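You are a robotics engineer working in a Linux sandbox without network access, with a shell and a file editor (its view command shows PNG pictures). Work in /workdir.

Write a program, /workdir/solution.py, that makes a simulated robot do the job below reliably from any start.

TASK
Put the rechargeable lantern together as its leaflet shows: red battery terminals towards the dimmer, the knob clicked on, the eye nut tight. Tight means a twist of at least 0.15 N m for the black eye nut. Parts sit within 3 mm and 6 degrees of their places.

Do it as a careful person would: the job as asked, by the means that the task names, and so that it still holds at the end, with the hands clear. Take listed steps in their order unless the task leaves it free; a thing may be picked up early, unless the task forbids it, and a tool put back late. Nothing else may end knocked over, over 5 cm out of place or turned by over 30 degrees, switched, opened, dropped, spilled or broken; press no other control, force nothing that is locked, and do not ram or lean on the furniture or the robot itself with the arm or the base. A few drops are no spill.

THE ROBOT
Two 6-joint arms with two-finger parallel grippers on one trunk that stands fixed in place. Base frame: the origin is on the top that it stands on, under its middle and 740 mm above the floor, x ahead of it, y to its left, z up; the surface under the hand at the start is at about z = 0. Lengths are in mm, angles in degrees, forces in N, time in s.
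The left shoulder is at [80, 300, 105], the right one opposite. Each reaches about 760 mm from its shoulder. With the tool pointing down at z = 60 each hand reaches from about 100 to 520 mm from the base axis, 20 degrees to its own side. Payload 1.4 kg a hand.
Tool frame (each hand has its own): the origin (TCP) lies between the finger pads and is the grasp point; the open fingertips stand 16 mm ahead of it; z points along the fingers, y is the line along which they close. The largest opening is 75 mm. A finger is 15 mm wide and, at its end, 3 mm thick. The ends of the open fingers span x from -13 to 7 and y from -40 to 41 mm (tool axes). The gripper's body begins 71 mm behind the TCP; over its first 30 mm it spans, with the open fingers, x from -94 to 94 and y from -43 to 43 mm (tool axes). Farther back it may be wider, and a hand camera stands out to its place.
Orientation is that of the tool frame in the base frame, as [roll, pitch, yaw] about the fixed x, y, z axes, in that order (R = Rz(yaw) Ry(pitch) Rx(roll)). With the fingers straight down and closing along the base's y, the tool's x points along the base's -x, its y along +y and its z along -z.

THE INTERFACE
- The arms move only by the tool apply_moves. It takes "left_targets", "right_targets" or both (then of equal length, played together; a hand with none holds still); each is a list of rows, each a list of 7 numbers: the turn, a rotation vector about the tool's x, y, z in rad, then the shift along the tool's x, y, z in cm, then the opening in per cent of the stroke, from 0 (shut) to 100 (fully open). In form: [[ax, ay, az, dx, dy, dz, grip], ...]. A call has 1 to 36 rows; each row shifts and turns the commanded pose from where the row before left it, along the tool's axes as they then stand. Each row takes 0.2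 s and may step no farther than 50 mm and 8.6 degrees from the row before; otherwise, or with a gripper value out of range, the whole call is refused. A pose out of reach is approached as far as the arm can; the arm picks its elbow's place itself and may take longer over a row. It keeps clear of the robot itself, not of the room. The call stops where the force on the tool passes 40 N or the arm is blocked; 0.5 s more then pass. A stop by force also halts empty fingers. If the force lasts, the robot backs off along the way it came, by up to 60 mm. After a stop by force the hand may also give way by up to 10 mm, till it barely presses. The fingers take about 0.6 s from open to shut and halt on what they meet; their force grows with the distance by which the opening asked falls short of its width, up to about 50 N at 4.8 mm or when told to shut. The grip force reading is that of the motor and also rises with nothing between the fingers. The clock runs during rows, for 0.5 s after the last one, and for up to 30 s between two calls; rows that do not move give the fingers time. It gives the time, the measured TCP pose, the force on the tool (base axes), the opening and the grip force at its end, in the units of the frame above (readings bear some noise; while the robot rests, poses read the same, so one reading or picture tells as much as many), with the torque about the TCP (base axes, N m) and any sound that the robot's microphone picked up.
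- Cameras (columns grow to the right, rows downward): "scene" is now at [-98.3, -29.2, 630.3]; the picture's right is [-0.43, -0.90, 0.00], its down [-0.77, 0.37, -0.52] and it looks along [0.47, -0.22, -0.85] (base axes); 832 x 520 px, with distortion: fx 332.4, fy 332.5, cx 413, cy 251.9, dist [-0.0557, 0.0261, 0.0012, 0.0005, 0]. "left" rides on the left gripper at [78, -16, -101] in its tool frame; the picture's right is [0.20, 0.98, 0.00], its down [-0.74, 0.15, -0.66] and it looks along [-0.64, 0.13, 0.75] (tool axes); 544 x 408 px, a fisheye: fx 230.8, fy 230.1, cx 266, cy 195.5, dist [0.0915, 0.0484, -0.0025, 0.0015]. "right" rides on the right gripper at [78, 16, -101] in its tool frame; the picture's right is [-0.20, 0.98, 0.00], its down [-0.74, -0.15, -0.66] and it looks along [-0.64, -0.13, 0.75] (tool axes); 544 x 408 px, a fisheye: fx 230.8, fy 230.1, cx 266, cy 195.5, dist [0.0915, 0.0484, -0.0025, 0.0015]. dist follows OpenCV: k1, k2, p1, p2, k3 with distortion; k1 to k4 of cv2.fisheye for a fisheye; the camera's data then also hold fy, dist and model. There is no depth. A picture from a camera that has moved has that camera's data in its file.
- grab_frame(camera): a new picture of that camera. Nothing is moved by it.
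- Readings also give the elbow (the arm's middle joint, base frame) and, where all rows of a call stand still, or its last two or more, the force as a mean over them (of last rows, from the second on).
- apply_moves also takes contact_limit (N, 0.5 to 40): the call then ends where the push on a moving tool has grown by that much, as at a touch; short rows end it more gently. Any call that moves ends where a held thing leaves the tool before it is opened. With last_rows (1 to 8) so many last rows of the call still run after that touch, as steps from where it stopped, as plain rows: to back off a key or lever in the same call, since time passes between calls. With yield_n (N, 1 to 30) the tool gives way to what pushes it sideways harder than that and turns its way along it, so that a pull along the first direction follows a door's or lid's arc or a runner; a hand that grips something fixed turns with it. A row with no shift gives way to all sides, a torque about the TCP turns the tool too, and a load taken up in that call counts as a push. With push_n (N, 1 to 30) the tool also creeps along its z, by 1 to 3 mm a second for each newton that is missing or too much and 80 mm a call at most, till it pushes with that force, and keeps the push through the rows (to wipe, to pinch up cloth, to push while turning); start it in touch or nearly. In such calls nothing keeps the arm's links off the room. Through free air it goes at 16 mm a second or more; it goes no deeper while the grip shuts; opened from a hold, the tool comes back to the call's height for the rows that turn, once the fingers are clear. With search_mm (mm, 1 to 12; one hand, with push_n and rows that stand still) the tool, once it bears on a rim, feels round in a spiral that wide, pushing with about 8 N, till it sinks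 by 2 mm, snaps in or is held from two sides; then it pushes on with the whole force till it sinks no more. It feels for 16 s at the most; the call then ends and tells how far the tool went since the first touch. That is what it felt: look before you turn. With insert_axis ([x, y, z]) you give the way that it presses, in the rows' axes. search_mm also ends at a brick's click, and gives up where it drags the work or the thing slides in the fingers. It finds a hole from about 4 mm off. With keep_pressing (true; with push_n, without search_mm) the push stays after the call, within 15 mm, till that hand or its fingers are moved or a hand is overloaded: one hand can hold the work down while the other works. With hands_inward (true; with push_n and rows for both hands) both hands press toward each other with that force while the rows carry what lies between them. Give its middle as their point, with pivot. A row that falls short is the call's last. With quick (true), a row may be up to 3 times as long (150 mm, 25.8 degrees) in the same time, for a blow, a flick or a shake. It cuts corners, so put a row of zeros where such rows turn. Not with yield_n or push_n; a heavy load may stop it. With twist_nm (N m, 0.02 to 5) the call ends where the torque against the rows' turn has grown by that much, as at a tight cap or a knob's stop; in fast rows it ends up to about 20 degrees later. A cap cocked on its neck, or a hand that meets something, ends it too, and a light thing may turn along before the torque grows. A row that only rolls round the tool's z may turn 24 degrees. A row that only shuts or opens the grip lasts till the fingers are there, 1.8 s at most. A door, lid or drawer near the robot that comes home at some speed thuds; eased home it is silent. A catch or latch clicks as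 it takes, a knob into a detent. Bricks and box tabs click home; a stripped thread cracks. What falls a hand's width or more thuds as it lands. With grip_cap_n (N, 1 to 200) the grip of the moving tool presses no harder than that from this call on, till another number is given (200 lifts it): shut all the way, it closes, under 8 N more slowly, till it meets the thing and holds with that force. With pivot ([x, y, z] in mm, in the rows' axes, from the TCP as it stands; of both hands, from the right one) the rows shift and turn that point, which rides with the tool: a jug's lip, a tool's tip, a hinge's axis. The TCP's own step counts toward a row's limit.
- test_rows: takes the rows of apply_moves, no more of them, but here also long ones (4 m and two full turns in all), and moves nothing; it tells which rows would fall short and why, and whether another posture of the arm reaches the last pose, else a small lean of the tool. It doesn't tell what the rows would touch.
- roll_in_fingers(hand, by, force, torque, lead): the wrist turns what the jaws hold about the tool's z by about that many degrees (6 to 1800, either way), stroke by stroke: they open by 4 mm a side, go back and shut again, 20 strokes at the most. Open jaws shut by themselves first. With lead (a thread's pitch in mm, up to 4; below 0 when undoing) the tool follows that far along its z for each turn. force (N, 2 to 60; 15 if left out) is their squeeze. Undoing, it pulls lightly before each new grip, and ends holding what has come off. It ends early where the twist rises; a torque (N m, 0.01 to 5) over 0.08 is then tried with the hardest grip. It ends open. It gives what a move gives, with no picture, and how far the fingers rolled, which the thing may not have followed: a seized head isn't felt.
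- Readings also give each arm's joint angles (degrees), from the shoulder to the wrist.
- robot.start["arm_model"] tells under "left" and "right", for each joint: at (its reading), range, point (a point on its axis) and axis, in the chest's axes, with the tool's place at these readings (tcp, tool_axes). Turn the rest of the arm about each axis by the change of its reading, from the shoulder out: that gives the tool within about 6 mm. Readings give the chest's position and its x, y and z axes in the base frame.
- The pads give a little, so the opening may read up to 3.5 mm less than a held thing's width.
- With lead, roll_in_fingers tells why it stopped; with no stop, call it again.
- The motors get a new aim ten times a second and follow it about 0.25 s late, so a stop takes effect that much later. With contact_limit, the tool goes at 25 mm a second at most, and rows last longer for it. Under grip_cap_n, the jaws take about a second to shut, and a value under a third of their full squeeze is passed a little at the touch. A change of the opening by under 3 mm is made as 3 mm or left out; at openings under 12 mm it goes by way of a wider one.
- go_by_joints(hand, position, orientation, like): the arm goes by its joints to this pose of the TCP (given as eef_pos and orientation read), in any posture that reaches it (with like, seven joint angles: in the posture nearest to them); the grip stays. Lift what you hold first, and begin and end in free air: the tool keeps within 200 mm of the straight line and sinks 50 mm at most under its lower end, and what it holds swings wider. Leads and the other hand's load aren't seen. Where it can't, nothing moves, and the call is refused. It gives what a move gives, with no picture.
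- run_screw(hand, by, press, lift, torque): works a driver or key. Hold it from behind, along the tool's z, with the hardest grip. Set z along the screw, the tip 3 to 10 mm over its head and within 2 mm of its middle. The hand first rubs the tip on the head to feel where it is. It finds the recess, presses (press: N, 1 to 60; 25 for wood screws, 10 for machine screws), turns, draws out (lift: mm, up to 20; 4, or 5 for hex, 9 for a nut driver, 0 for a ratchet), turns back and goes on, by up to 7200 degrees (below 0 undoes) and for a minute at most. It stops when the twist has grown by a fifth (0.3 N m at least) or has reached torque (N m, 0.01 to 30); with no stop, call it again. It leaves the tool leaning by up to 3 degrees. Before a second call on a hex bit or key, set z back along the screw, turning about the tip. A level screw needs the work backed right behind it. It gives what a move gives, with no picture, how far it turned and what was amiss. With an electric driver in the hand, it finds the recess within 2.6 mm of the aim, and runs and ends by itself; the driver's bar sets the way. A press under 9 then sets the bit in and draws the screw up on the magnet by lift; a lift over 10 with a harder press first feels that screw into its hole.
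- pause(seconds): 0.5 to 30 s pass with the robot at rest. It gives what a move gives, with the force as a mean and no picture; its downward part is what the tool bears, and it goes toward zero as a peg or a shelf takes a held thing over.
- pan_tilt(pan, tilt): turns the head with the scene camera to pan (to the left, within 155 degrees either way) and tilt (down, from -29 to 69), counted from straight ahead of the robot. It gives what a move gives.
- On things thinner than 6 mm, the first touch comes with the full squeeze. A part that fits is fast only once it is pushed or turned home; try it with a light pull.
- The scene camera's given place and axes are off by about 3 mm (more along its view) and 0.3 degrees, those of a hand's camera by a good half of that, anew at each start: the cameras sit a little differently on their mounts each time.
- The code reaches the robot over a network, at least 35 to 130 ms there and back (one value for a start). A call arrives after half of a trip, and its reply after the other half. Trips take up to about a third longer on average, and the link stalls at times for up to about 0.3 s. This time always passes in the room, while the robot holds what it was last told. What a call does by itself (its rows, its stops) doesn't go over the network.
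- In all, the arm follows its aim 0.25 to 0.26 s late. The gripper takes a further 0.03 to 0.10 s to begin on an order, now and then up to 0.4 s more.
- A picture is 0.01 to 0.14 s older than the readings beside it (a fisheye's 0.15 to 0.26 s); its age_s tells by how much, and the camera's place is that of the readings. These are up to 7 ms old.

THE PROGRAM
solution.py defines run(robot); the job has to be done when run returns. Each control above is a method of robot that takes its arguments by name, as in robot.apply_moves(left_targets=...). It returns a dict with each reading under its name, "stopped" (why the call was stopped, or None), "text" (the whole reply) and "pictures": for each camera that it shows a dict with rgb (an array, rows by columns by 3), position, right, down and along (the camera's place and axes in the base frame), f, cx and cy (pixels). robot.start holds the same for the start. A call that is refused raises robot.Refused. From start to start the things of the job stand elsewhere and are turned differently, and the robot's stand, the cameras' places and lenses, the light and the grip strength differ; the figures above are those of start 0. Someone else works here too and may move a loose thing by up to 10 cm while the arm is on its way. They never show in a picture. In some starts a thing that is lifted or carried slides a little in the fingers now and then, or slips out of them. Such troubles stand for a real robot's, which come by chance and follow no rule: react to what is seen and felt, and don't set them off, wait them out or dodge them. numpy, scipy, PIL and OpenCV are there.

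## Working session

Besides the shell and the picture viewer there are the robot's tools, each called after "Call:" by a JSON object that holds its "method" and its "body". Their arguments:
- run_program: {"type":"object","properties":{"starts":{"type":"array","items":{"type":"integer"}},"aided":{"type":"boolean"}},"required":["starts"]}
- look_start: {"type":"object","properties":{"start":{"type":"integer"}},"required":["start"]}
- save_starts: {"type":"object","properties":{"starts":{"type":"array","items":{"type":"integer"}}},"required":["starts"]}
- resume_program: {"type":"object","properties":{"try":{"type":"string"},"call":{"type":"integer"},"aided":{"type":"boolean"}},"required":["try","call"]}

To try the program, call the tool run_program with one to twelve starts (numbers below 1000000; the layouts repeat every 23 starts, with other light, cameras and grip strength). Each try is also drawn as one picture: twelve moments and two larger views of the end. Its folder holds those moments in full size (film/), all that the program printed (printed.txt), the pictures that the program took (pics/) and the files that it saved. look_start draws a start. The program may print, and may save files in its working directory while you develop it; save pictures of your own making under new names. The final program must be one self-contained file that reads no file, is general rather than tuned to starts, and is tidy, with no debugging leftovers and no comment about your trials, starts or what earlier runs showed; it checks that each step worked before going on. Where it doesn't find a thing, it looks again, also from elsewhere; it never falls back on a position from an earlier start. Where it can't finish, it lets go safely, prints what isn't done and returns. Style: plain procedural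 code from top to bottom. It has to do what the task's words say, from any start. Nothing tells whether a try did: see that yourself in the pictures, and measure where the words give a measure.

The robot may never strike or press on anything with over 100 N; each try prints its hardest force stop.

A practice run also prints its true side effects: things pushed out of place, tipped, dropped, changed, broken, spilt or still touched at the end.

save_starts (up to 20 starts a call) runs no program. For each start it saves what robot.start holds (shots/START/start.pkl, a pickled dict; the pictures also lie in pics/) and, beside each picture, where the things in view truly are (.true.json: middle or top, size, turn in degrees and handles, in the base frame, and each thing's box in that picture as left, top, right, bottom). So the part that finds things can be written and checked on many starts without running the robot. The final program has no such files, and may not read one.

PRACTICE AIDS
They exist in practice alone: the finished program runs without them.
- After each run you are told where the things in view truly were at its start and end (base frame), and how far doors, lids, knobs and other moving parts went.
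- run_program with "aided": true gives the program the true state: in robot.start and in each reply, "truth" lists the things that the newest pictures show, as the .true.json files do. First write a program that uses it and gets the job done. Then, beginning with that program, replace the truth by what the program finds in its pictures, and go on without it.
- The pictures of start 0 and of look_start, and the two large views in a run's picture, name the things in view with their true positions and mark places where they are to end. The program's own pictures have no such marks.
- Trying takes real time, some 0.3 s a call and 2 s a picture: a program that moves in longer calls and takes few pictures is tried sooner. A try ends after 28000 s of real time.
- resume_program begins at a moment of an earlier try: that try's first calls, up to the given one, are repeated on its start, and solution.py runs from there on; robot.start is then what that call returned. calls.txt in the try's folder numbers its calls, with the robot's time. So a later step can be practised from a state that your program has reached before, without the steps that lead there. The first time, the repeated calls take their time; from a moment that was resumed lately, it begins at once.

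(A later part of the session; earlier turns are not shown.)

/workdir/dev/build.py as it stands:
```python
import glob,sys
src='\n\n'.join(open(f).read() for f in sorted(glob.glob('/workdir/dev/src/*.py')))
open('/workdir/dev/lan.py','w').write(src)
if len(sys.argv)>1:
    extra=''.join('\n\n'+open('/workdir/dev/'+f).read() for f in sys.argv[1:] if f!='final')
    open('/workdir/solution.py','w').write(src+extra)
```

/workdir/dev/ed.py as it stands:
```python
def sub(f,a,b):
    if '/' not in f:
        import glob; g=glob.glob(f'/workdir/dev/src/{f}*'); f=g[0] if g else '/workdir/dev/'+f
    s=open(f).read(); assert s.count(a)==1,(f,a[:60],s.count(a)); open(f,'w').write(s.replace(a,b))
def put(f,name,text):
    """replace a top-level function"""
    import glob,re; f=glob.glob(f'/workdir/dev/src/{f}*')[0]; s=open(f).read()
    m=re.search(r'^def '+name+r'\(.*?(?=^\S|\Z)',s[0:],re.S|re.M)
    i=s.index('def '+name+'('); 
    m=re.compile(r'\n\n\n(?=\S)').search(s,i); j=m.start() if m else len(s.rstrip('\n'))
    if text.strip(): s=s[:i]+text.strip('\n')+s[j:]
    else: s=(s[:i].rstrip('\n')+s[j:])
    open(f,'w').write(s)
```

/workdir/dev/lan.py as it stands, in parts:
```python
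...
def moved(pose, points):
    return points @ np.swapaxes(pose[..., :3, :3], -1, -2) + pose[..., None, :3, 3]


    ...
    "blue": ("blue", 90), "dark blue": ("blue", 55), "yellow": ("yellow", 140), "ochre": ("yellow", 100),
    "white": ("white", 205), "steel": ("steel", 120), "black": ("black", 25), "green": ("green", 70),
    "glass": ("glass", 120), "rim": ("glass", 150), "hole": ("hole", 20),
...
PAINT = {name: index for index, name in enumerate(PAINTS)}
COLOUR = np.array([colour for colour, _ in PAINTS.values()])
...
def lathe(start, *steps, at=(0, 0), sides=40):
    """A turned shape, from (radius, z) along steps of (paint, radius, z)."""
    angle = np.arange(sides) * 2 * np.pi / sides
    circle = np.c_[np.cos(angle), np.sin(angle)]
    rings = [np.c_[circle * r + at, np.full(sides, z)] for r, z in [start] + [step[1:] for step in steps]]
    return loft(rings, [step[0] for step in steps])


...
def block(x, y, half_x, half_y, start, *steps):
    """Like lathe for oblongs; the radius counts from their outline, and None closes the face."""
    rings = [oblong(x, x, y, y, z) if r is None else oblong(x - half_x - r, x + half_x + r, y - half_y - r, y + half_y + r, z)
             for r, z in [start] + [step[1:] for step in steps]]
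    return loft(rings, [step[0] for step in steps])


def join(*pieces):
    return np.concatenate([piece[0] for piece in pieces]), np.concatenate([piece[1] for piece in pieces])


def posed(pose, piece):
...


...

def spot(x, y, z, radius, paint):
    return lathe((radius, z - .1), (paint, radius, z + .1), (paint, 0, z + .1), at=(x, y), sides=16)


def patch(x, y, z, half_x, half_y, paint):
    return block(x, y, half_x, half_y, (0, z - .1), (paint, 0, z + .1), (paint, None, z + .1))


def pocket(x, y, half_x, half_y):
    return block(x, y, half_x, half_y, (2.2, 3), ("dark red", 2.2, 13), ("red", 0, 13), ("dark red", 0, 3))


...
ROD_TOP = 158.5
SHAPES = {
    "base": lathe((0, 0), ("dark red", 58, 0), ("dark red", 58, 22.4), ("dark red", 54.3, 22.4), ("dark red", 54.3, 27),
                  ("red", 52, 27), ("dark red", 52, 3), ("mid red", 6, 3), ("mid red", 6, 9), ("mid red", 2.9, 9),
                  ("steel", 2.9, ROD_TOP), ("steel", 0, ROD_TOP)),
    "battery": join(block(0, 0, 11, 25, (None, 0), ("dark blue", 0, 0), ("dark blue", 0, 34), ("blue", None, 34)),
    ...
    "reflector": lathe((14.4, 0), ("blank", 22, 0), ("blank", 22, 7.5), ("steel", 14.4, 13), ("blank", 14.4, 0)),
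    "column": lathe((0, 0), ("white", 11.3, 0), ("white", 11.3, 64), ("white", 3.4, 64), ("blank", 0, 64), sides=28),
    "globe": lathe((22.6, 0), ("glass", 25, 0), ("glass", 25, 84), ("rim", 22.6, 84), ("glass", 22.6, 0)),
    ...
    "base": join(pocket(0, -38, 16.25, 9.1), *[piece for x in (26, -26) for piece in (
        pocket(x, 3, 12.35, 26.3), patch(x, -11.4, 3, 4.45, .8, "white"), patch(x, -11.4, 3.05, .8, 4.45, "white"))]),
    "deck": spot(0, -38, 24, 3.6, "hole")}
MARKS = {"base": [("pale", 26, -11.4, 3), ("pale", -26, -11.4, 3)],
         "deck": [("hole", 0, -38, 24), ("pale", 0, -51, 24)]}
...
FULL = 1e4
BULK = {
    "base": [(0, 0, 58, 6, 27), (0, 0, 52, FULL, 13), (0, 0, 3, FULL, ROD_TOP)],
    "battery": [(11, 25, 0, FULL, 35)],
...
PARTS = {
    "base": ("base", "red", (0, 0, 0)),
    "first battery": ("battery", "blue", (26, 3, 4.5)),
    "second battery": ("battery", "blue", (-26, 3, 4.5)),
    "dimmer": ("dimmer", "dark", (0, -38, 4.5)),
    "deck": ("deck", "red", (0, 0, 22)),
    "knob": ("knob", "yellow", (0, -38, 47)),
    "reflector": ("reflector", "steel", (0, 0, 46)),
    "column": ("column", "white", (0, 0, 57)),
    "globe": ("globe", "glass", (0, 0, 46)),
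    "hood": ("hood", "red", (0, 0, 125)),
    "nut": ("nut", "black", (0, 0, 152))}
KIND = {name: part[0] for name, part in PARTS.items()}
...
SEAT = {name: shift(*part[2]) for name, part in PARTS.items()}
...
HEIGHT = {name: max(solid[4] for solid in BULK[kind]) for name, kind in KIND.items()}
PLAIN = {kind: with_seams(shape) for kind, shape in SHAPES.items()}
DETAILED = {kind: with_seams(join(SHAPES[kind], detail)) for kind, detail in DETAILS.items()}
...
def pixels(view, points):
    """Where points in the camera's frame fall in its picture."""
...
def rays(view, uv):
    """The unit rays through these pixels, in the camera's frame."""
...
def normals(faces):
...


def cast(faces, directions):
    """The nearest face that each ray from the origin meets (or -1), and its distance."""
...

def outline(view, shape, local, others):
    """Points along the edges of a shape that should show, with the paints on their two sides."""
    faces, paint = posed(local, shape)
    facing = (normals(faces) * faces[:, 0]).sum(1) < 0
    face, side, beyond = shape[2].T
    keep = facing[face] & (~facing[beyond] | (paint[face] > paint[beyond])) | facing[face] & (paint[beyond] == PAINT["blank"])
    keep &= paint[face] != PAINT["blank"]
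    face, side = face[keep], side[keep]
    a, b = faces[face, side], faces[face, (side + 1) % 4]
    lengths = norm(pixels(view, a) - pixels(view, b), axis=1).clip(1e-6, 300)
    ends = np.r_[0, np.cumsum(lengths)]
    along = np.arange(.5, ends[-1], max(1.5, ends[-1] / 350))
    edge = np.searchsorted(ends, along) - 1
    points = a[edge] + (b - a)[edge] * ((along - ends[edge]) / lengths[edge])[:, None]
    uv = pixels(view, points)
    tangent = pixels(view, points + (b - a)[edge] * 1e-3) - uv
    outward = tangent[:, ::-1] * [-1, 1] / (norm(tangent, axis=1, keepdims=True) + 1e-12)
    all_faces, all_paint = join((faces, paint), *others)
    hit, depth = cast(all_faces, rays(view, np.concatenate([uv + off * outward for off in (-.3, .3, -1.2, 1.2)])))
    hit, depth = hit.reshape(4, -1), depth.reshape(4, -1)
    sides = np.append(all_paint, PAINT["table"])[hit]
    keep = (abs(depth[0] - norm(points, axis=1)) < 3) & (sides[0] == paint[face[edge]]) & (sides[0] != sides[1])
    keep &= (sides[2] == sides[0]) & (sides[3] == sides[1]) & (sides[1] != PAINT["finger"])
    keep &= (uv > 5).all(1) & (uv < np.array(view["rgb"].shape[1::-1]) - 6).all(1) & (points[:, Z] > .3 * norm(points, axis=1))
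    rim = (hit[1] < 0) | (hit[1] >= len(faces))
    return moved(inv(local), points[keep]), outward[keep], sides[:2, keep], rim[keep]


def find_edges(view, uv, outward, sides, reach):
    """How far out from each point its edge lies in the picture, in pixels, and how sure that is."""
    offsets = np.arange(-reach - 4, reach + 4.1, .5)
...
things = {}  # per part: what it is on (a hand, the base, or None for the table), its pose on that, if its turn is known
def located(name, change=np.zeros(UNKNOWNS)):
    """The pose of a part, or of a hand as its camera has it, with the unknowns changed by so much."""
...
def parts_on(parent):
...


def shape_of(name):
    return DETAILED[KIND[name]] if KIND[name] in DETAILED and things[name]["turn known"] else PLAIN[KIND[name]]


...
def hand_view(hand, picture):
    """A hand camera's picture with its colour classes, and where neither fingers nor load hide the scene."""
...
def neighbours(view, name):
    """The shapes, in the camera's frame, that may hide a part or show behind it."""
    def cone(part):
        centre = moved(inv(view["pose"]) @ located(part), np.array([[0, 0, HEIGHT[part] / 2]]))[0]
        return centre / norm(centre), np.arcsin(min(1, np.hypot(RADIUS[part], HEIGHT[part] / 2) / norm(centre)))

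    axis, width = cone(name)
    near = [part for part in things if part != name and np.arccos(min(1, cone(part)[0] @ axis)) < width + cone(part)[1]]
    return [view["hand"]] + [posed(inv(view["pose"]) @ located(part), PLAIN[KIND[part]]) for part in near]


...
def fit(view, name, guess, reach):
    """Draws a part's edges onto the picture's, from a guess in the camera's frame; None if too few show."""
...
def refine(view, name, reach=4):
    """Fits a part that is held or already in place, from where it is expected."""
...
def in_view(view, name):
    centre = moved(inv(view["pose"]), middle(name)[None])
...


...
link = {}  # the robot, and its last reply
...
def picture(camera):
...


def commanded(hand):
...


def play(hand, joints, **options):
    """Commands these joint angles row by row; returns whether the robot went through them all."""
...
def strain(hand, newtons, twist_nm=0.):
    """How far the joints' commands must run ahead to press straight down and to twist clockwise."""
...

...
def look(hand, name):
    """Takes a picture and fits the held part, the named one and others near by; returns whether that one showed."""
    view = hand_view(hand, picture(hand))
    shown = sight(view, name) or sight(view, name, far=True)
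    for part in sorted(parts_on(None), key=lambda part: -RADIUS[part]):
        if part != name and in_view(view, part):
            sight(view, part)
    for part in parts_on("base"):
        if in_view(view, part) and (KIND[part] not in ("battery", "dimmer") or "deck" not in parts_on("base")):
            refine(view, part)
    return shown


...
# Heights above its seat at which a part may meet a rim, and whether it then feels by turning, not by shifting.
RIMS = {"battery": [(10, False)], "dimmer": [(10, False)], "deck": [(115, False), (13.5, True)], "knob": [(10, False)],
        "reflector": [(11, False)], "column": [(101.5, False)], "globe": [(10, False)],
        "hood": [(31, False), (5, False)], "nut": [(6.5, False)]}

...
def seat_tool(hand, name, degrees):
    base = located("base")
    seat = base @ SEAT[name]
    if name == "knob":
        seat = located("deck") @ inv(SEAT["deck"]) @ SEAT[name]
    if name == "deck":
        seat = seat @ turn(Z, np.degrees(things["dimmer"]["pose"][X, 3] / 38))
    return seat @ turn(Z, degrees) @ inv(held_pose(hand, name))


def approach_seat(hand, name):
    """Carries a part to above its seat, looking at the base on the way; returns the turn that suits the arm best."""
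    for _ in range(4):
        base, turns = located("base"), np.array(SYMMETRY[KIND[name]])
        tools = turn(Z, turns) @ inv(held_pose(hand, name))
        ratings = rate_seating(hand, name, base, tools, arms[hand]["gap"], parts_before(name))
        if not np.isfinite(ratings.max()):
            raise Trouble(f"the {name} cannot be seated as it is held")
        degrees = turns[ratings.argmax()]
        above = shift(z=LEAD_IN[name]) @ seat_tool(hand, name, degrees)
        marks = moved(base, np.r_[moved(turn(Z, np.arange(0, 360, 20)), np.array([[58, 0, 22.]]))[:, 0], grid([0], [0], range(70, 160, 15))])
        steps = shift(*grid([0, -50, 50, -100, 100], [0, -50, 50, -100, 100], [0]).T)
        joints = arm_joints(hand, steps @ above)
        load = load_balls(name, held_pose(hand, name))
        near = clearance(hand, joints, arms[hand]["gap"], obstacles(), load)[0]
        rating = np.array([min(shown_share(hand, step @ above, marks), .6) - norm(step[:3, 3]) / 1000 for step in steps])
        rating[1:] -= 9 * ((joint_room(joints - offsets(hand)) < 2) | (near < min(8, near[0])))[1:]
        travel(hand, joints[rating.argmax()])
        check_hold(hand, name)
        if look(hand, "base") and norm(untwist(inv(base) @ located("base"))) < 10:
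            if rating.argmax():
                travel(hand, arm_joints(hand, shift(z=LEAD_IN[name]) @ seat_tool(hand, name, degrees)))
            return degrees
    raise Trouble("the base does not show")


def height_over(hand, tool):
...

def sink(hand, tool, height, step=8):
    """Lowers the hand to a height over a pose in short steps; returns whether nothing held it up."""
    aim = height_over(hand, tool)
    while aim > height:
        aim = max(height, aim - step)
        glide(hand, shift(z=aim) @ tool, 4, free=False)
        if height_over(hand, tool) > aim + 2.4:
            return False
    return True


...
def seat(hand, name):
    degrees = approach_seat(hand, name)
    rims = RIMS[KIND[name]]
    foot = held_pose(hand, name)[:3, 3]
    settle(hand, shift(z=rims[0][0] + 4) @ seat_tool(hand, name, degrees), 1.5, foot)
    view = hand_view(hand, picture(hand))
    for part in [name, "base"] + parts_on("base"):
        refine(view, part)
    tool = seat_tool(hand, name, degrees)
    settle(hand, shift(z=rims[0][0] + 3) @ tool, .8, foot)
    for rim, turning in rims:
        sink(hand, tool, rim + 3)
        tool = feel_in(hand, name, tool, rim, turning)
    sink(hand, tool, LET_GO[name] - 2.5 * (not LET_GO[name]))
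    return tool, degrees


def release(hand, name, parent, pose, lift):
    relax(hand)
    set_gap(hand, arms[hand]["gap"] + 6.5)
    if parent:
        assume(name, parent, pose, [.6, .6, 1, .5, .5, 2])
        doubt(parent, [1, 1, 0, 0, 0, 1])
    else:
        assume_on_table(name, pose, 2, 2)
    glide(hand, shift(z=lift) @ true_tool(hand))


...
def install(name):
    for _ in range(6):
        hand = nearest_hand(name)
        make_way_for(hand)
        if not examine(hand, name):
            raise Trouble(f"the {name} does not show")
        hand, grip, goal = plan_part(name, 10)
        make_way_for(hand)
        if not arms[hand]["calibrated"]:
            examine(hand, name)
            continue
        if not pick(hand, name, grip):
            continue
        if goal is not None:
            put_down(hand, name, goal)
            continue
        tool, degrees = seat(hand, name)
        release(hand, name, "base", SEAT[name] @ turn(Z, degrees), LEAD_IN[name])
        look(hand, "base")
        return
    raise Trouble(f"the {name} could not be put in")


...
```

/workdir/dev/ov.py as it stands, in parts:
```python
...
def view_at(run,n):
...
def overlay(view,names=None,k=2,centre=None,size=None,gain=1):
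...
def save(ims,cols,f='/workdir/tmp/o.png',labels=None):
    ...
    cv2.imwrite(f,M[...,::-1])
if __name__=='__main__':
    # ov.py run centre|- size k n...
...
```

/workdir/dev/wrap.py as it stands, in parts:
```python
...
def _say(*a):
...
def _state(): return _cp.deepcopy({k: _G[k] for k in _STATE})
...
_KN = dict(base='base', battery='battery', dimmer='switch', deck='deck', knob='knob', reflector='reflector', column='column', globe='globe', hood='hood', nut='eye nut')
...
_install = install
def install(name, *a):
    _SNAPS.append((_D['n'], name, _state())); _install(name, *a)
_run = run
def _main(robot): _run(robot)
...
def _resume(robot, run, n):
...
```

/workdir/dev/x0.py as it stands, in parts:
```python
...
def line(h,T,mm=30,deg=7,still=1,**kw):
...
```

View /workdir/tmp/o.png

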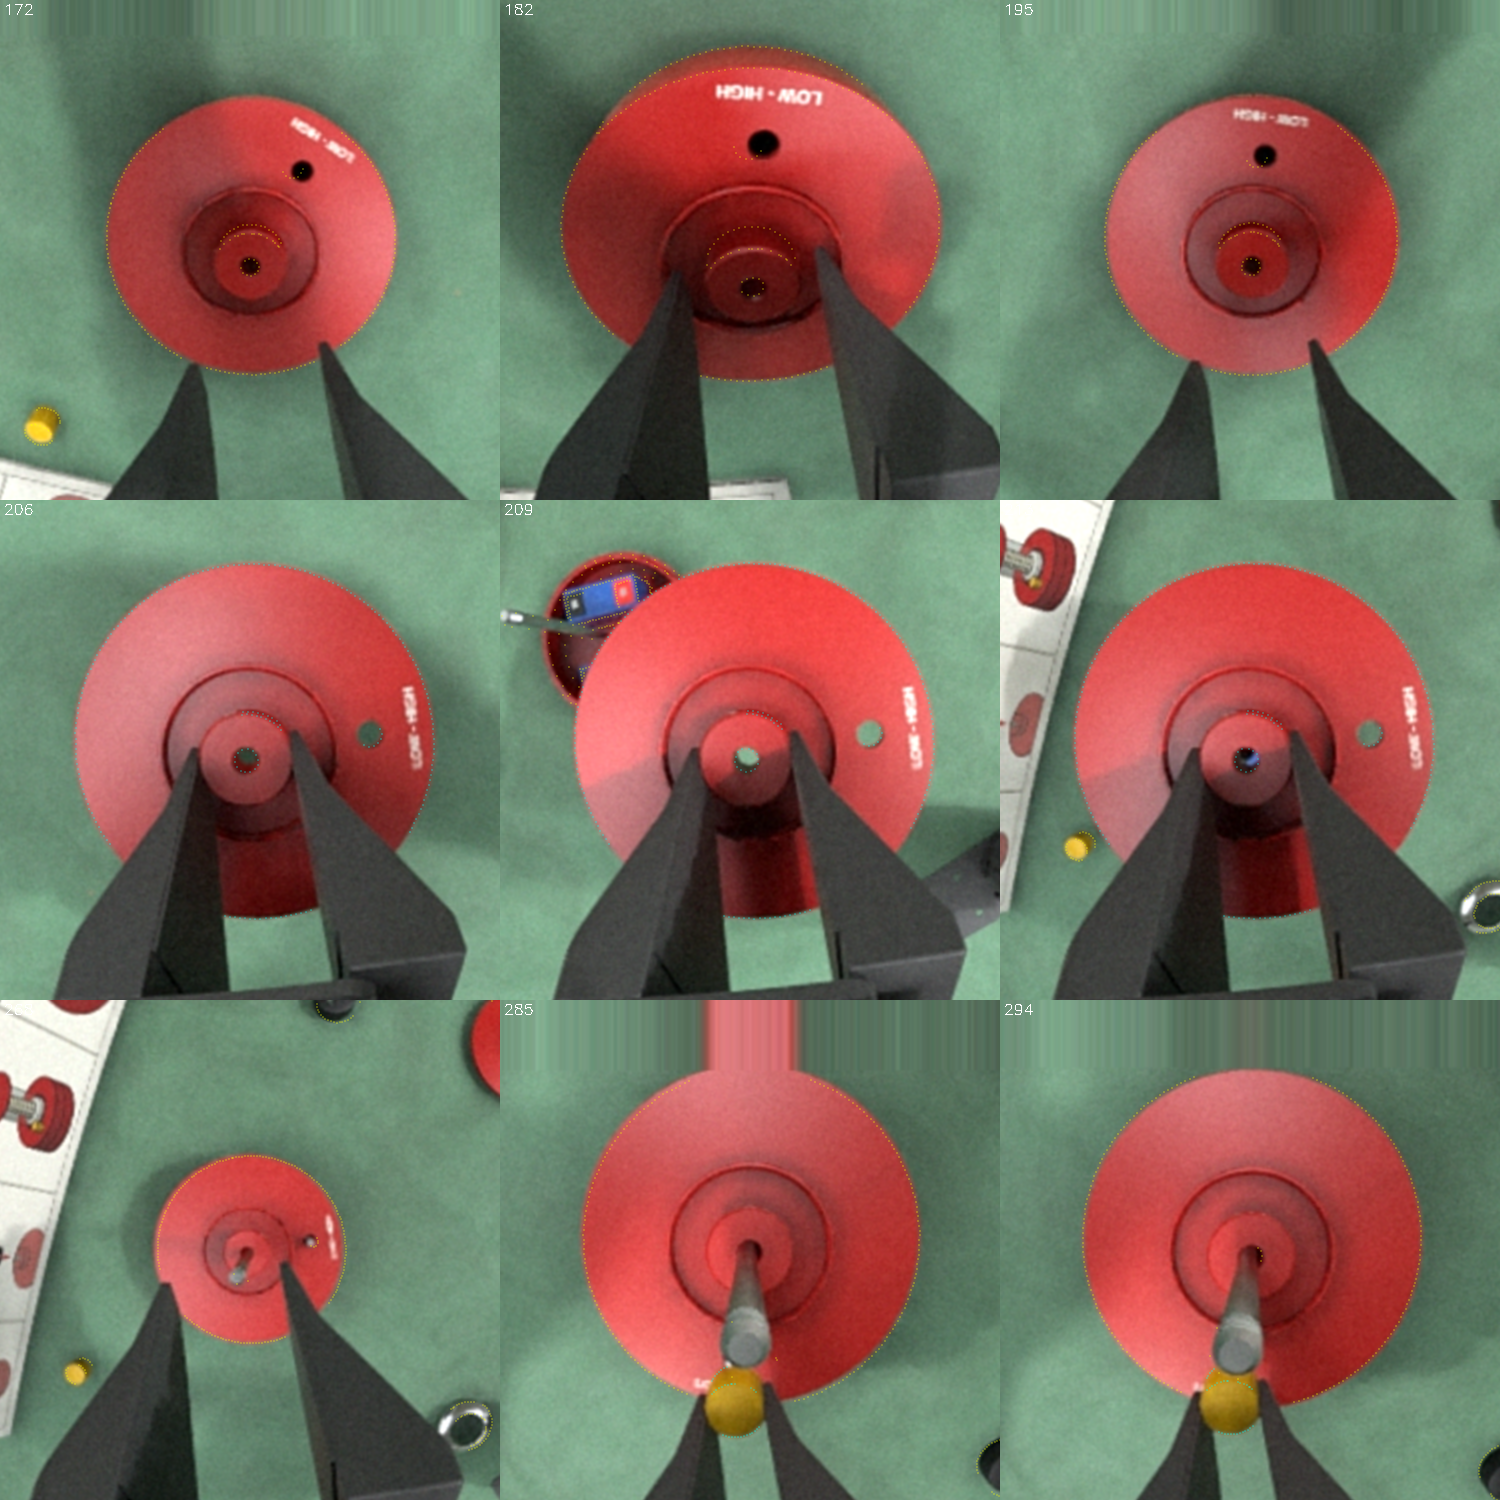

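```bash
cd /workdir/dev; python3 - <<'E'
from ed import *
put('20','spot','''
def spot(x, y, z, radius, paint):
    return lathe((0, z - .1), (paint, radius, z + .1), (paint, 0, z + .1), at=(x, y), sides=16)
''')
put('20','patch','''
def patch(x, y, z, half_x, half_y, paint):
    return block(x, y, half_x, half_y, (None, z - .1), (paint, 0, z + .1), (paint, None, z + .1))
''')
sub('20','(2.2, 3), ("dark red", 2.2, 13), ("red", 0, 13), ("dark red", 0, 3))','(2.2, 4), ("dark red", 2.2, 14), ("red", 0, 14), ("dark red", 0, 4))')
sub('20','''("dark red", 58, 22.4), ("dark red", 54.3, 22.4), ("dark red", 54.3, 27),
                  ("red", 52, 27), ("dark red", 52, 3), ("mid red", 6, 3), ("mid red", 6, 9), ("mid red", 2.9, 9),''','''("dark red", 58, 24), ("dark red", 54.3, 24), ("dark red", 54.3, 29),
                  ("red", 52, 29), ("dark red", 52, 4), ("mid red", 6, 4), ("mid red", 6, 10), ("mid red", 2.9, 10),''')
sub('20','patch(x, -11.4, 3, 4.45, .8, "white"), patch(x, -11.4, 3.05,','patch(x, -11.4, 4.2, 4.45, .8, "white"), patch(x, -11.4, 4.25,')
sub('20','spot(0, -38, 24, 3.6, "hole")','spot(0, -38, 24, 4, "hole")')
sub('20','("pale", 26, -11.4, 3), ("pale", -26, -11.4, 3)','("pale", 26, -11.4, 4), ("pale", -26, -11.4, 4)')
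sub('20','(0, 0, 58, 6, 27), (0, 0, 52, FULL, 13)','(0, 0, 58, 6, 29), (0, 0, 52, FULL, 14)')
for a,b in (('(0, -38, 4.5)','(0, -38, 4)'),('(0, 0, 22))','(0, 0, 24))'),('(0, -38, 47)','(0, -38, 49)'),('"steel", (0, 0, 46)','"steel", (0, 0, 48)'),('(0, 0, 57)','(0, 0, 59)'),('"glass", (0, 0, 46)','"glass", (0, 0, 48)'),('(0, 0, 125)','(0, 0, 127)'),('(0, 0, 152)','(0, 0, 154)')): sub('20',a,b)
put('20','join','''
def join(*pieces):
    return np.concatenate([piece[0] for piece in pieces]), np.concatenate([piece[1] for piece in pieces])
''')
put('40','shape_of','''
def carried_with(name):
    """The parts that count as one body with the base, once the deck hides its inside."""
    return [part for part in parts_on(name) if KIND[part] != "battery"] if "deck" in parts_on(name) else []


def shape_of(name):
    """The shape to fit, with its seams."""
    def own(part):
        detailed = KIND[part] in DETAILED and things[part]["turn known"] and not carried_with(part)
        return (DETAILED if detailed else PLAIN)[KIND[part]]

    shapes = [own(name)] + [(*posed(things[part]["pose"], own(part)), own(part)[2]) for part in carried_with(name)]
    firsts = np.cumsum([0] + [len(shape[0]) for shape in shapes])
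    return *join(*shapes), np.concatenate([shape[2] + [first, 0, first] for shape, first in zip(shapes, firsts)])
''')
sub('40','''    near = [part for part in things if part != name and np.arccos''','''    others = [part for part in things if part not in [name, *carried_with(name)]]
    near = [part for part in others if np.arccos''')
sub('30','max(1.5, ends[-1] / 350)','max(1.5, ends[-1] / 900)')
sub('80','''        if in_view(view, part) and (KIND[part] not in ("battery", "dimmer") or "deck" not in parts_on("base")):''','''        if in_view(view, part) and not carried_with("base"):''')
sub('85','''    for part in [name, "base"] + parts_on("base"):
        refine(view, part)
''','''    for part in [name, "base"]:
        refine(view, part)
''')
sub('85','''"deck": [(115, False), (13.5, True)], "knob": [(10, False)],
        "reflector": [(11, False)], "column": [(101.5, False)], "globe": [(10, False)],
        "hood": [(31, False), (5, False)], "nut": [(6.5, False)]}''','''"deck": [(113, False), (13, True)], "knob": [(9, False)],
        "reflector": [(11, False)], "column": [(99.5, False)], "globe": [(10, False)],
        "hood": [(31.5, False), (5, False)], "nut": [(4.5, False)]}''')
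sub('85','''        sink(hand, tool, rim + 3)
''','''        for _ in range(12):
            if sink(hand, tool, rim + 3, slack=5):
                break
''')
sub('85','def sink(hand, tool, height, step=8):','def sink(hand, tool, height, step=8, slack=2.4):')
sub('85','> aim + 2.4:','> aim + slack:')
sub('85','''def release(''','''def heard(word):
    return word in link["reply"]["text"]


def click_on(hand, tool):
    start = commanded(hand)
    for newtons in (5, 10, 15, 20, 25, 30, 35):
        play(hand, [start + strain(hand, newtons)] * 2)
        print(newtons, height_over(hand, tool), link["reply"]["right_ft_force"])
        if heard("click"):
            return True
    return False


def release(''')
sub('90','''        release(hand, name, "base"''','''        if name == "knob":
            click_on(hand, tool)
        if name == "nut":
            return
        release(hand, name, "base"''')
sub('90','''        look(hand, "base")
''','''        look(hand, "base")
        refine(hand_view(hand, picture(hand)), name)
''')
sub('wrap.py',"    _SNAPS.append((_D['n'], name, _state())); _install(name, *a)","    _SNAPS.append((_D['n'], name, _state())); _install(name, *a)\n    _say('TRUTH', [(t['name'][-9:], t['centre'], t['yaw'], t['tilt'], t['foot_top_z']) for t in _D.get('truth', []) if _KN[KIND[name]] in t['name'] or 'base' in t['name']])")
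E
cat > exp.py <<'E'
def _main(robot):
    _resume(robot, 15, 270)
    for n in parts_on('base'): things[n]['pose'][2, 3] = SEAT[n][2, 3]
    for name in list(PARTS)[5:]: install(name)
E
python3 build.py wrap.py exp.py
```

```text
(no output)
```

Call:
{"method": "resume_program", "body": {"try": "runs/015_start23", "call": 270, "aided": true}}

```text
start 23: the program ran to its end; ended at 580 s after 114 calls; force stops 0; side effects: none; picture: runs/016_start23/film.png
truly, at the start (base frame, mm): lantern base middle [373.0, -157.0, 79.0], turned -28.0 degrees; blue battery middle [239.0, -416.0, 17.0], turned 130.0 degrees; blue battery middle [242.0, -190.0, 17.0], turned 73.0 degrees; dimmer switch middle [138.0, -110.0, 27.0], turned -20.0 degrees; lantern deck middle [219.0, 10.0, 18.0], turned -71.0 degrees; reflector ring middle [162.0, -208.0, 7.0], turned 53.0 degrees; lamp column middle [266.0, -491.0, 32.0], turned -122.0 degrees; clear globe middle [618.0, -413.0, 42.0], turned 112.0 degrees; lantern hood middle [370.0, -398.0, 14.0], turned -164.0 degrees; yellow dimmer knob middle [383.0, 6.0, 8.0], turned 29.0 degrees; black eye nut middle [472.0, -308.0, 15.0], turned -68.0 degrees; lantern leaflet middle [571.0, -26.0, 133.0], turned -59.0 degrees
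truly, at the end (base frame, mm): lantern base middle [373.0, -157.0, 79.0], turned -28.0 degrees; lantern deck middle [373.0, -157.0, 42.0], turned -28.0 degrees; reflector ring middle [373.0, -156.0, 54.0], turned 4.0 degrees; lamp column middle [266.0, -491.0, 32.0], turned -122.0 degrees; lantern hood middle [370.0, -398.0, 14.0], turned -164.0 degrees; yellow dimmer knob middle [356.0, -191.0, 56.0], turned 7.0 degrees; black eye nut middle [472.0, -308.0, 15.0], turned -68.0 degrees; clamp disc middle [-118.0, 642.0, 5.0], turned -59.0 degrees; scrap tray middle [-202.0, 520.0, 12.0], turned -59.0 degrees; burnt transformer middle [-180.0, 732.0, 14.0], turned -39.0 degrees; new transformer middle [-292.0, 660.0, 14.0], turned 11.0 degrees
5 -2.984201284896727 [-0.8, -0.1, 6.5]
10 -3.766827840242229 [-0.8, -0.3, 11.3]
15 -5.451336687235937 [-0.6, 0.4, 15.4]
20 -6.523687815265902 [-0.7, 0.5, 18.0]
25 -11.072010750030557 [-0.1, 0.9, 22.0]
30 -13.940142171810919 [-1.0, 0.3, 25.0]
35 -15.526304096431687 [-0.8, -0.1, 27.9]
EXC Trouble('the column could not be put in')
placed 6 cpu 7 real 410
```

```bash
cd /workdir; dev/lg 16 | grep -v "refine(right,.* battery\|glide\|errors\|settle" | cut -c1-190| head -110
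```

```text
[ 270] install(knob)
[ 270] examine(right,knob)
[ 272] plan_part(knob,10)
[ 272] -> (right,(0,14,11),None) tilt 10
[ 272] pick(right,knob,(0,14,11))
[ 285] refine(right,knob,6) -> True q0.89 s3 <378.1,5.5,-0.1,0>
[ 286] set_gap(right,0){'grip_cap_n': 35} gap 15.8 force 28.5
[ 288] check_hold(right,knob) -> True q0.83 s0 d[-0.2 -0.17 0.01 -0.01 0.01 0.01] held [-0.25 -0.24 20.89] mid [376.56 4.26 58.96] yaw 0 tilt 0.2 TRUE [381.0, 5.0, 60.0] 29.0 0
[ 288] seat(right,knob)
[ 288] approach_seat(right,knob)
[ 290] check_hold(right,knob) -> True q0.75 s0 d[ 0.04 -0.07 -0.03 -0.01 -0.01 0.03] held [-0.33 -0.23 20.9 ] mid [ 356.18 -192.42 89.79] yaw -27 tilt 0.2 TRUE [357.0, -189.0, 92.0] 2.0 1
[ 291] -> 0 
[ 295] refine(right,knob) -> True q0.60 s0 d[ 0. -0. -0.03 0.02 0.05 0.02] [ 0.02 0.6 22.99]
[ 295] refine(right,base) -> True q0.93 s3 <371.9,-158.8,0.2,-27>
[ 296] sink(right,<354.4,-196.2,69.9,83>,12){'slack': 5} -> True h 11.9
[ 296] feel_in(right,knob,<354.4,-196.2,69.9,83>,9,False)
[ 300] sink(right,<354.4,-196.2,69.9,83>,3,2.5) -> True h 2.0
[ 300] -> <354.4,-196.2,69.9,83> 
[ 301] sink(right,<354.4,-196.2,69.9,83>,-2.5) -> True h -2.0
[ 301] -> (<354.4,-196.2,69.9,83>,0) 
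[ 301] click_on(right,<354.4,-196.2,69.9,83>)
[ 304] !! heard: snap
[ 308] -> False 
[ 308] release(right,knob,base,<0.0,-38.0,49.0,0>,28)
[ 313] refine(right,knob) -> True q0.76 s0 [ -0.02 -38.04 48.91] tilt [-0.03 0.02]
[ 313] TRUTH [('tern base', [373.0, -157.0, 79.0], -28.0, 0, [0.0, 159.0]), ('mmer knob', [356.0, -191.0, 56.0], 7.0, 0, [48.0, 63.0])]
[ 313] install(reflector)
[ 313] examine(right,reflector)
[ 315] plan_part(reflector,10)
[ 315] -> (right,(0,16,13),None) tilt 20
[ 315] pick(right,reflector,(0,16,13))
[ 325] refine(right,reflector,6) -> True q0.82 s7 <159.4,-211.8,0.1,0>
[ 326] set_gap(right,0){'grip_cap_n': 35} gap 42.4 force 29.8
[ 328] check_hold(right,reflector) -> True q0.74 s5 d[-0.31 0.31 0.81 -0.58 0.14 -0.03] held [-0.64 -0.04 17.01] mid [ 158.93 -212.97 57.03] yaw -0 tilt 1.1 TRUE [162.0, -210.0, 56.0] 52.0 1
[ 328] seat(right,reflector)
[ 328] approach_seat(right,reflector)
[ 330] check_hold(right,reflector) -> True q0.79 s3 d[-0. 0.16 0.65 -0.18 -0.12 -0.04] held [-0.3 0.06 16.44] mid [ 373.96 -159.27 174.47] yaw -47 tilt 1.0 TRUE [375.0, -158.0, 174.0] 5.0 2
[ 331] -> 340 
[ 333] refine(right,reflector) -> True q0.81 s5 d[-0.05 0.11 -0.34 -0.14 0.23 -0.05] [-0.06 0.88 18.46]
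[ 333] refine(right,base) -> True q0.89 s2 <371.7,-157.7,0.1,-27>
[ 337] sink(right,<370.8,-163.2,64.0,83>,14){'slack': 5} -> True h 13.4
[ 337] feel_in(right,reflector,<370.8,-163.2,64.0,83>,11,False)
[ 341] sink(right,<370.8,-163.2,64.0,83>,5,2.5) -> True h 5.5
[ 341] -> <370.8,-163.2,64.0,83> 
[ 342] sink(right,<370.8,-163.2,64.0,83>,4.0) -> True h 4.8
[ 342] -> (<370.8,-163.2,64.0,83>,340) 
[ 342] release(right,reflector,base,<0.0,0.0,48.0,-20>,115.5)
[ 347] refine(right,reflector) -> True q0.82 s1 [ 0.09 0.09 48.36] tilt [0.05 0.06]
[ 347] TRUTH [('tern base', [373.0, -157.0, 79.0], -28.0, 0, [0.0, 159.0]), ('ctor ring', [373.0, -156.0, 54.0], 4.0, 0, [47.0, 60.0])]
[ 347] install(column)
[ 347] examine(right,column)
[ 349] plan_part(column,10)
[ 349] -> (right,(0,7,5),None) tilt -25
[ 349] pick(right,column,(0,7,5))
[ 354] sight(right,column) -> False m0.52 q0.44 s1 <266.9,-494.5,0.0,-0>
[ 354] sight(right,column){'far': True} -> False m0.52 q0.37 s2 <266.9,-494.5,0.0,-0>
[ 354] -> False 
[ 354] -> False 
[ 354] examine(right,column)
[ 356] plan_part(column,10)
[ 356] -> (right,(0,7,5),None) tilt -25
[ 356] pick(right,column,(0,7,5))
[ 359] sight(right,column) -> False m0.53 q0.49 s0 <266.9,-494.5,0.0,-0>
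[ 359] sight(right,column){'far': True} -> False m0.52 q0.48 s1 <266.9,-494.5,0.0,-0>
[ 359] -> False 
[ 359] -> False 
[ 359] examine(right,column)
[ 361] plan_part(column,10)
[ 361] -> (right,(0,7,5),None) tilt -25
[ 361] pick(right,column,(0,7,5))
[ 366] sight(right,column) -> False m0.50 q0.38 s0 <266.9,-494.4,0.0,-0>
[ 366] sight(right,column){'far': True} -> False m0.50 q0.46 s3 <266.9,-494.4,0.0,-0>
[ 366] -> False 
[ 366] -> False 
[ 366] examine(right,column)
[ 368] plan_part(column,10)
[ 368] -> (right,(0,7,5),None) tilt -25
[ 368] pick(right,column,(0,7,5))
[ 371] sight(right,column) -> False m0.53 q0.47 s1 <266.8,-494.4,0.0,-0>
[ 371] sight(right,column){'far': True} -> False m0.54 q0.46 s1 <266.8,-494.4,0.0,-0>
[ 371] -> False 
[ 371] -> False 
[ 371] examine(right,column)
[ 373] plan_part(column,10)
[ 373] -> (right,(0,7,5),None) tilt -25
[ 373] pick(right,column,(0,7,5))
[ 376] sight(right,column) -> False m0.45 q0.45 s1 <266.8,-494.4,0.0,-0>
[ 379] sight(right,column) -> False m0.53 q0.40 s1 <268.4,-492.5,0.0,-0>
[ 379] sight(right,column){'far': True} -> False m0.52 q0.18 s1 <268.4,-492.5,0.0,-0>
[ 379] -> False 
[ 379] -> False 
[ 379] examine(right,column)
[ 381] plan_part(column,10)
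[ 381] -> (right,(0,8,4),None) tilt -20
[ 381] pick(right,column,(0,8,4))
[ 384] sight(right,column) -> False m0.56 q0.48 s2 <267.5,-493.1,0.0,-2>
[ 384] sight(right,column){'far': True} -> False m0.52 q0.48 s2 <267.5,-493.1,0.0,-2>
[ 384] -> False 
[ 384] -> False 
[ 384] TROUBLE in install the column could not be put in
[ 384] Traceback (most recent call last):
<run_path>.Trouble: the column could not be put in
```

```bash
cd /workdir/dev; python3 - <<'E'
from ov import *
ims=[];lab=[]
for n,c,s in ((349,'column',120),(354,'column',120),(379,'column',120),(295,'knob',120),(313,'knob',120),(325,'reflector',120),(333,'reflector',120),(347,'reflector',120),(330,'reflector',120)):
    ims.append(overlay(view_at(16,n),None,4,c,s,1.2));lab.append(n)
save(ims,3,labels=lab)
E
```

```text
(no output)
```

View /workdir/tmp/o.png

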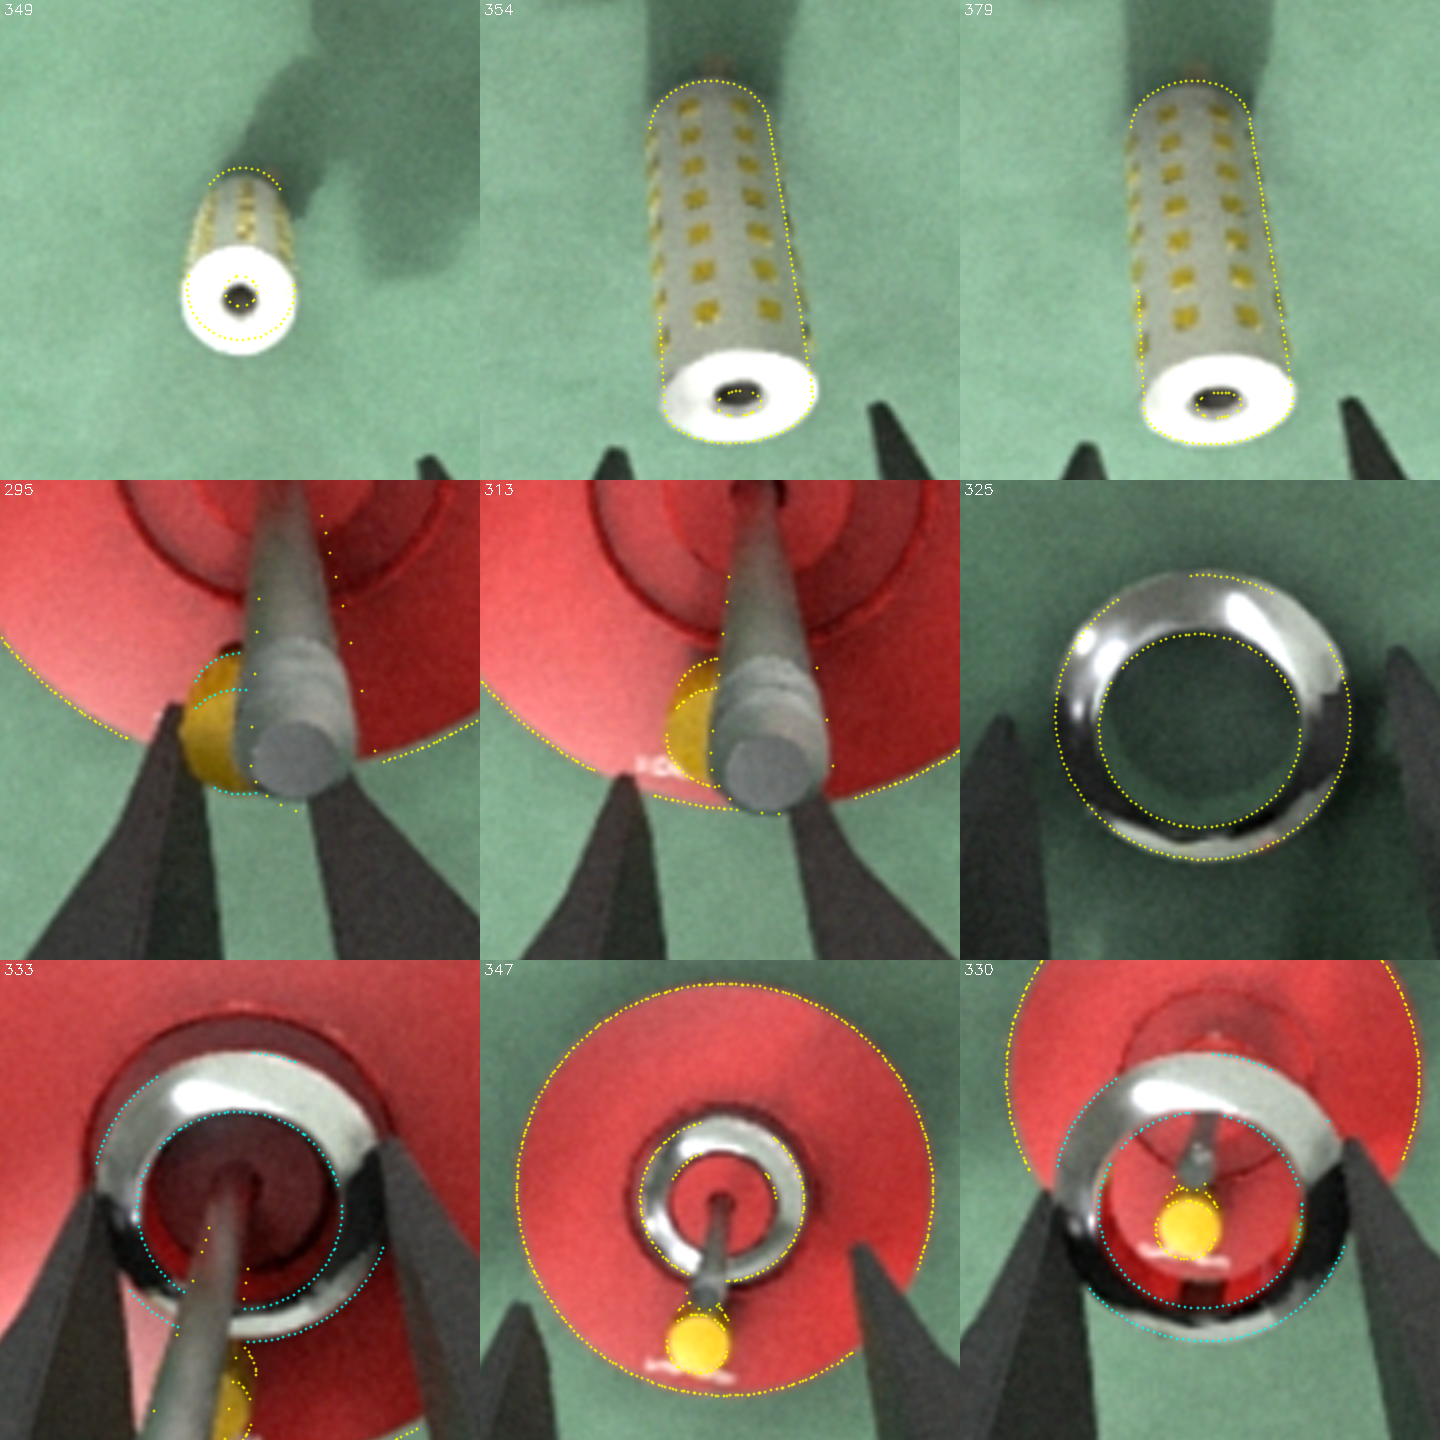

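```bash
cd /workdir/dev; python3 - <<'E'
from ed import *
put('30','outline','''
def outline(view, shape, local, others):
    """Points along the edges of a shape that should show, with the paints on their two sides."""
    faces, paint = posed(local, shape)
    facing = (normals(faces) * faces[:, 0]).sum(1) < 0
    face, side, beyond = shape[2].T
    keep = facing[face] & (paint[face] != PAINT["blank"]) & (~facing[beyond] | (paint[face] < paint[beyond]))
    face, side = face[keep], side[keep]
    a, b = faces[face, side], faces[face, (side + 1) % 4]
    a, b = a / a[:, Z:].clip(10) ** 0, b
    lengths = norm(pixels(view, a) - pixels(view, b), axis=1).clip(1e-6, 300)
    ends = np.r_[0, np.cumsum(lengths)]
    along = np.arange(.5, ends[-1], max(1.5, ends[-1] / 900))
    edge = np.searchsorted(ends, along) - 1
    share = (along - ends[edge]) / lengths[edge]
    share = share / (share + (1 - share) * (norm(b, axis=1) / norm(a, axis=1))[edge])
    points = a[edge] + (b - a)[edge] * share[:, None]
    uv, far = pixels(view, points), norm(points, axis=1)
    tangent = pixels(view, points + (b - a)[edge] * 1e-3) - uv
    outward = tangent[:, ::-1] * [-1, 1] / (norm(tangent, axis=1, keepdims=True) + 1e-12)
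    all_faces, all_paint = join((faces, paint), *others)
    hit, depth = cast(all_faces, rays(view, np.concatenate([uv + off * outward for off in (-.15, .15, -1.2, 1.2)])))
    hit, depth = hit.reshape(4, -1), depth.reshape(4, -1)
    sides = np.append(all_paint, PAINT["table"])[hit]
    keep = (abs(depth[0] - far) < 12) & (depth[:2].max(0) > far - 2) & (sides[0] == paint[face[edge]]) & (sides[0] != sides[1])
    keep &= (sides[2] == sides[0]) & (sides[3] == sides[1]) & (sides[1] != PAINT["finger"])
    keep &= (uv > 5).all(1) & (uv < np.array(view["rgb"].shape[1::-1]) - 6).all(1) & (points[:, Z] > .3 * far)
    rim = (hit[1] < 0) | (hit[1] >= len(faces))
    return moved(inv(local), points[keep]), outward[keep], sides[:2, keep], rim[keep]
'''.replace("    a, b = a / a[:, Z:].clip(10) ** 0, b\n",""))
sub('20','"white": ("white", 205), ','"white": ("white", 205), "grey": ("white", 130),\n    ')
sub('20','''("white", 11.3, 0), ("white", 11.3, 64), ("white", 3.4, 64), ("blank", 0, 64)''','''("grey", 11.3, 0), ("grey", 11.3, 64), ("white", 3.4, 64), ("blank", 0, 64)''')
sub('20','''("steel", 2.9, ROD_TOP), ("steel", 0, ROD_TOP))''','''("steel", 2.9, ROD_TOP - 2), ("steel", 2, ROD_TOP), ("steel", 0, ROD_TOP))''')
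E
cat >> ov.py <<'E'
def diag(view,name,k=4,size=120,gain=1.2,refit=5,local=None,centre=None):
    local=inv(view['pose'])@located(name) if local is None else local; r=None
    if refit:
        r=fit(view,name,local,refit); local=r['local'] if r else local
    im=cv2.resize(np.uint8((view['rgb']*float(gain)).clip(0,255)),None,fx=k,fy=k,interpolation=cv2.INTER_CUBIC)
    pts,out,sides,rim=outline(view,shape_of(name),local,neighbours(view,name))
    if len(pts):
        uv=pixels(view,moved(local,pts)); off,sure=find_edges(view,uv,out,sides,2)
        for p,o,f,s,sd in zip(uv,out,off,sure,sides.T):
            plain=COLOUR[sd[0]]!=COLOUR[sd[1]]
            col=(0,0,255) if s<(.25 if plain else .08) else (255,0,255) if abs(f)>1 else (0,255,0) if plain else (0,255,255)
            a=(p+.5)*k; b=(p+o*f*(s>.05)+.5)*k
            cv2.line(im,tuple(np.int32(a).tolist()),tuple(np.int32(b).tolist()),col,1); cv2.circle(im,tuple(np.int32(a).tolist()),1,col,-1)
    c=np.array([[0,0,HEIGHT[name]/2]]) if centre is None else np.array([centre])
    u,v=pixels(view,moved(local,c))[0]*k
    im=cv2.getRectSubPix(im,(size*k,size*k),(float(int(u)),float(int(v))))
    cv2.putText(im,f"{name} q{r['quality']:.2f} s{r['surprise']:.0f}" if r else name,(60,14),0,.5,(255,255,0),1)
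    return im
E
python3 - <<'E'
s=open('/workdir/dev/ov.py').read(); i=s.index("if __name__"); j=s.index("def diag"); open('/workdir/dev/ov.py','w').write(s[:i]+s[j:]+s[i:j])
E
python3 build.py; python3 - <<'E'
from ov import *
ims=[];lab=[]
for run,n,c,s,k,ce in ((16,349,'column',120,4,None),(16,354,'column',120,4,None),(16,295,'base',240,2,(0,0,90)),(15,195,'deck',160,3,None),(15,156,'dimmer',120,4,None),(12,49,'base',240,2,(0,0,70)),(12,27,'base',240,2,(0,0,70)),(15,147,'base',240,2,(0,0,70)),(15,209,'base',120,4,(0,0,70))):
    ims.append(diag(view_at(run,n),c,k,s,centre=ce));lab.append(n)
save(ims,3,labels=lab)
E
```

```text
(no output)
```

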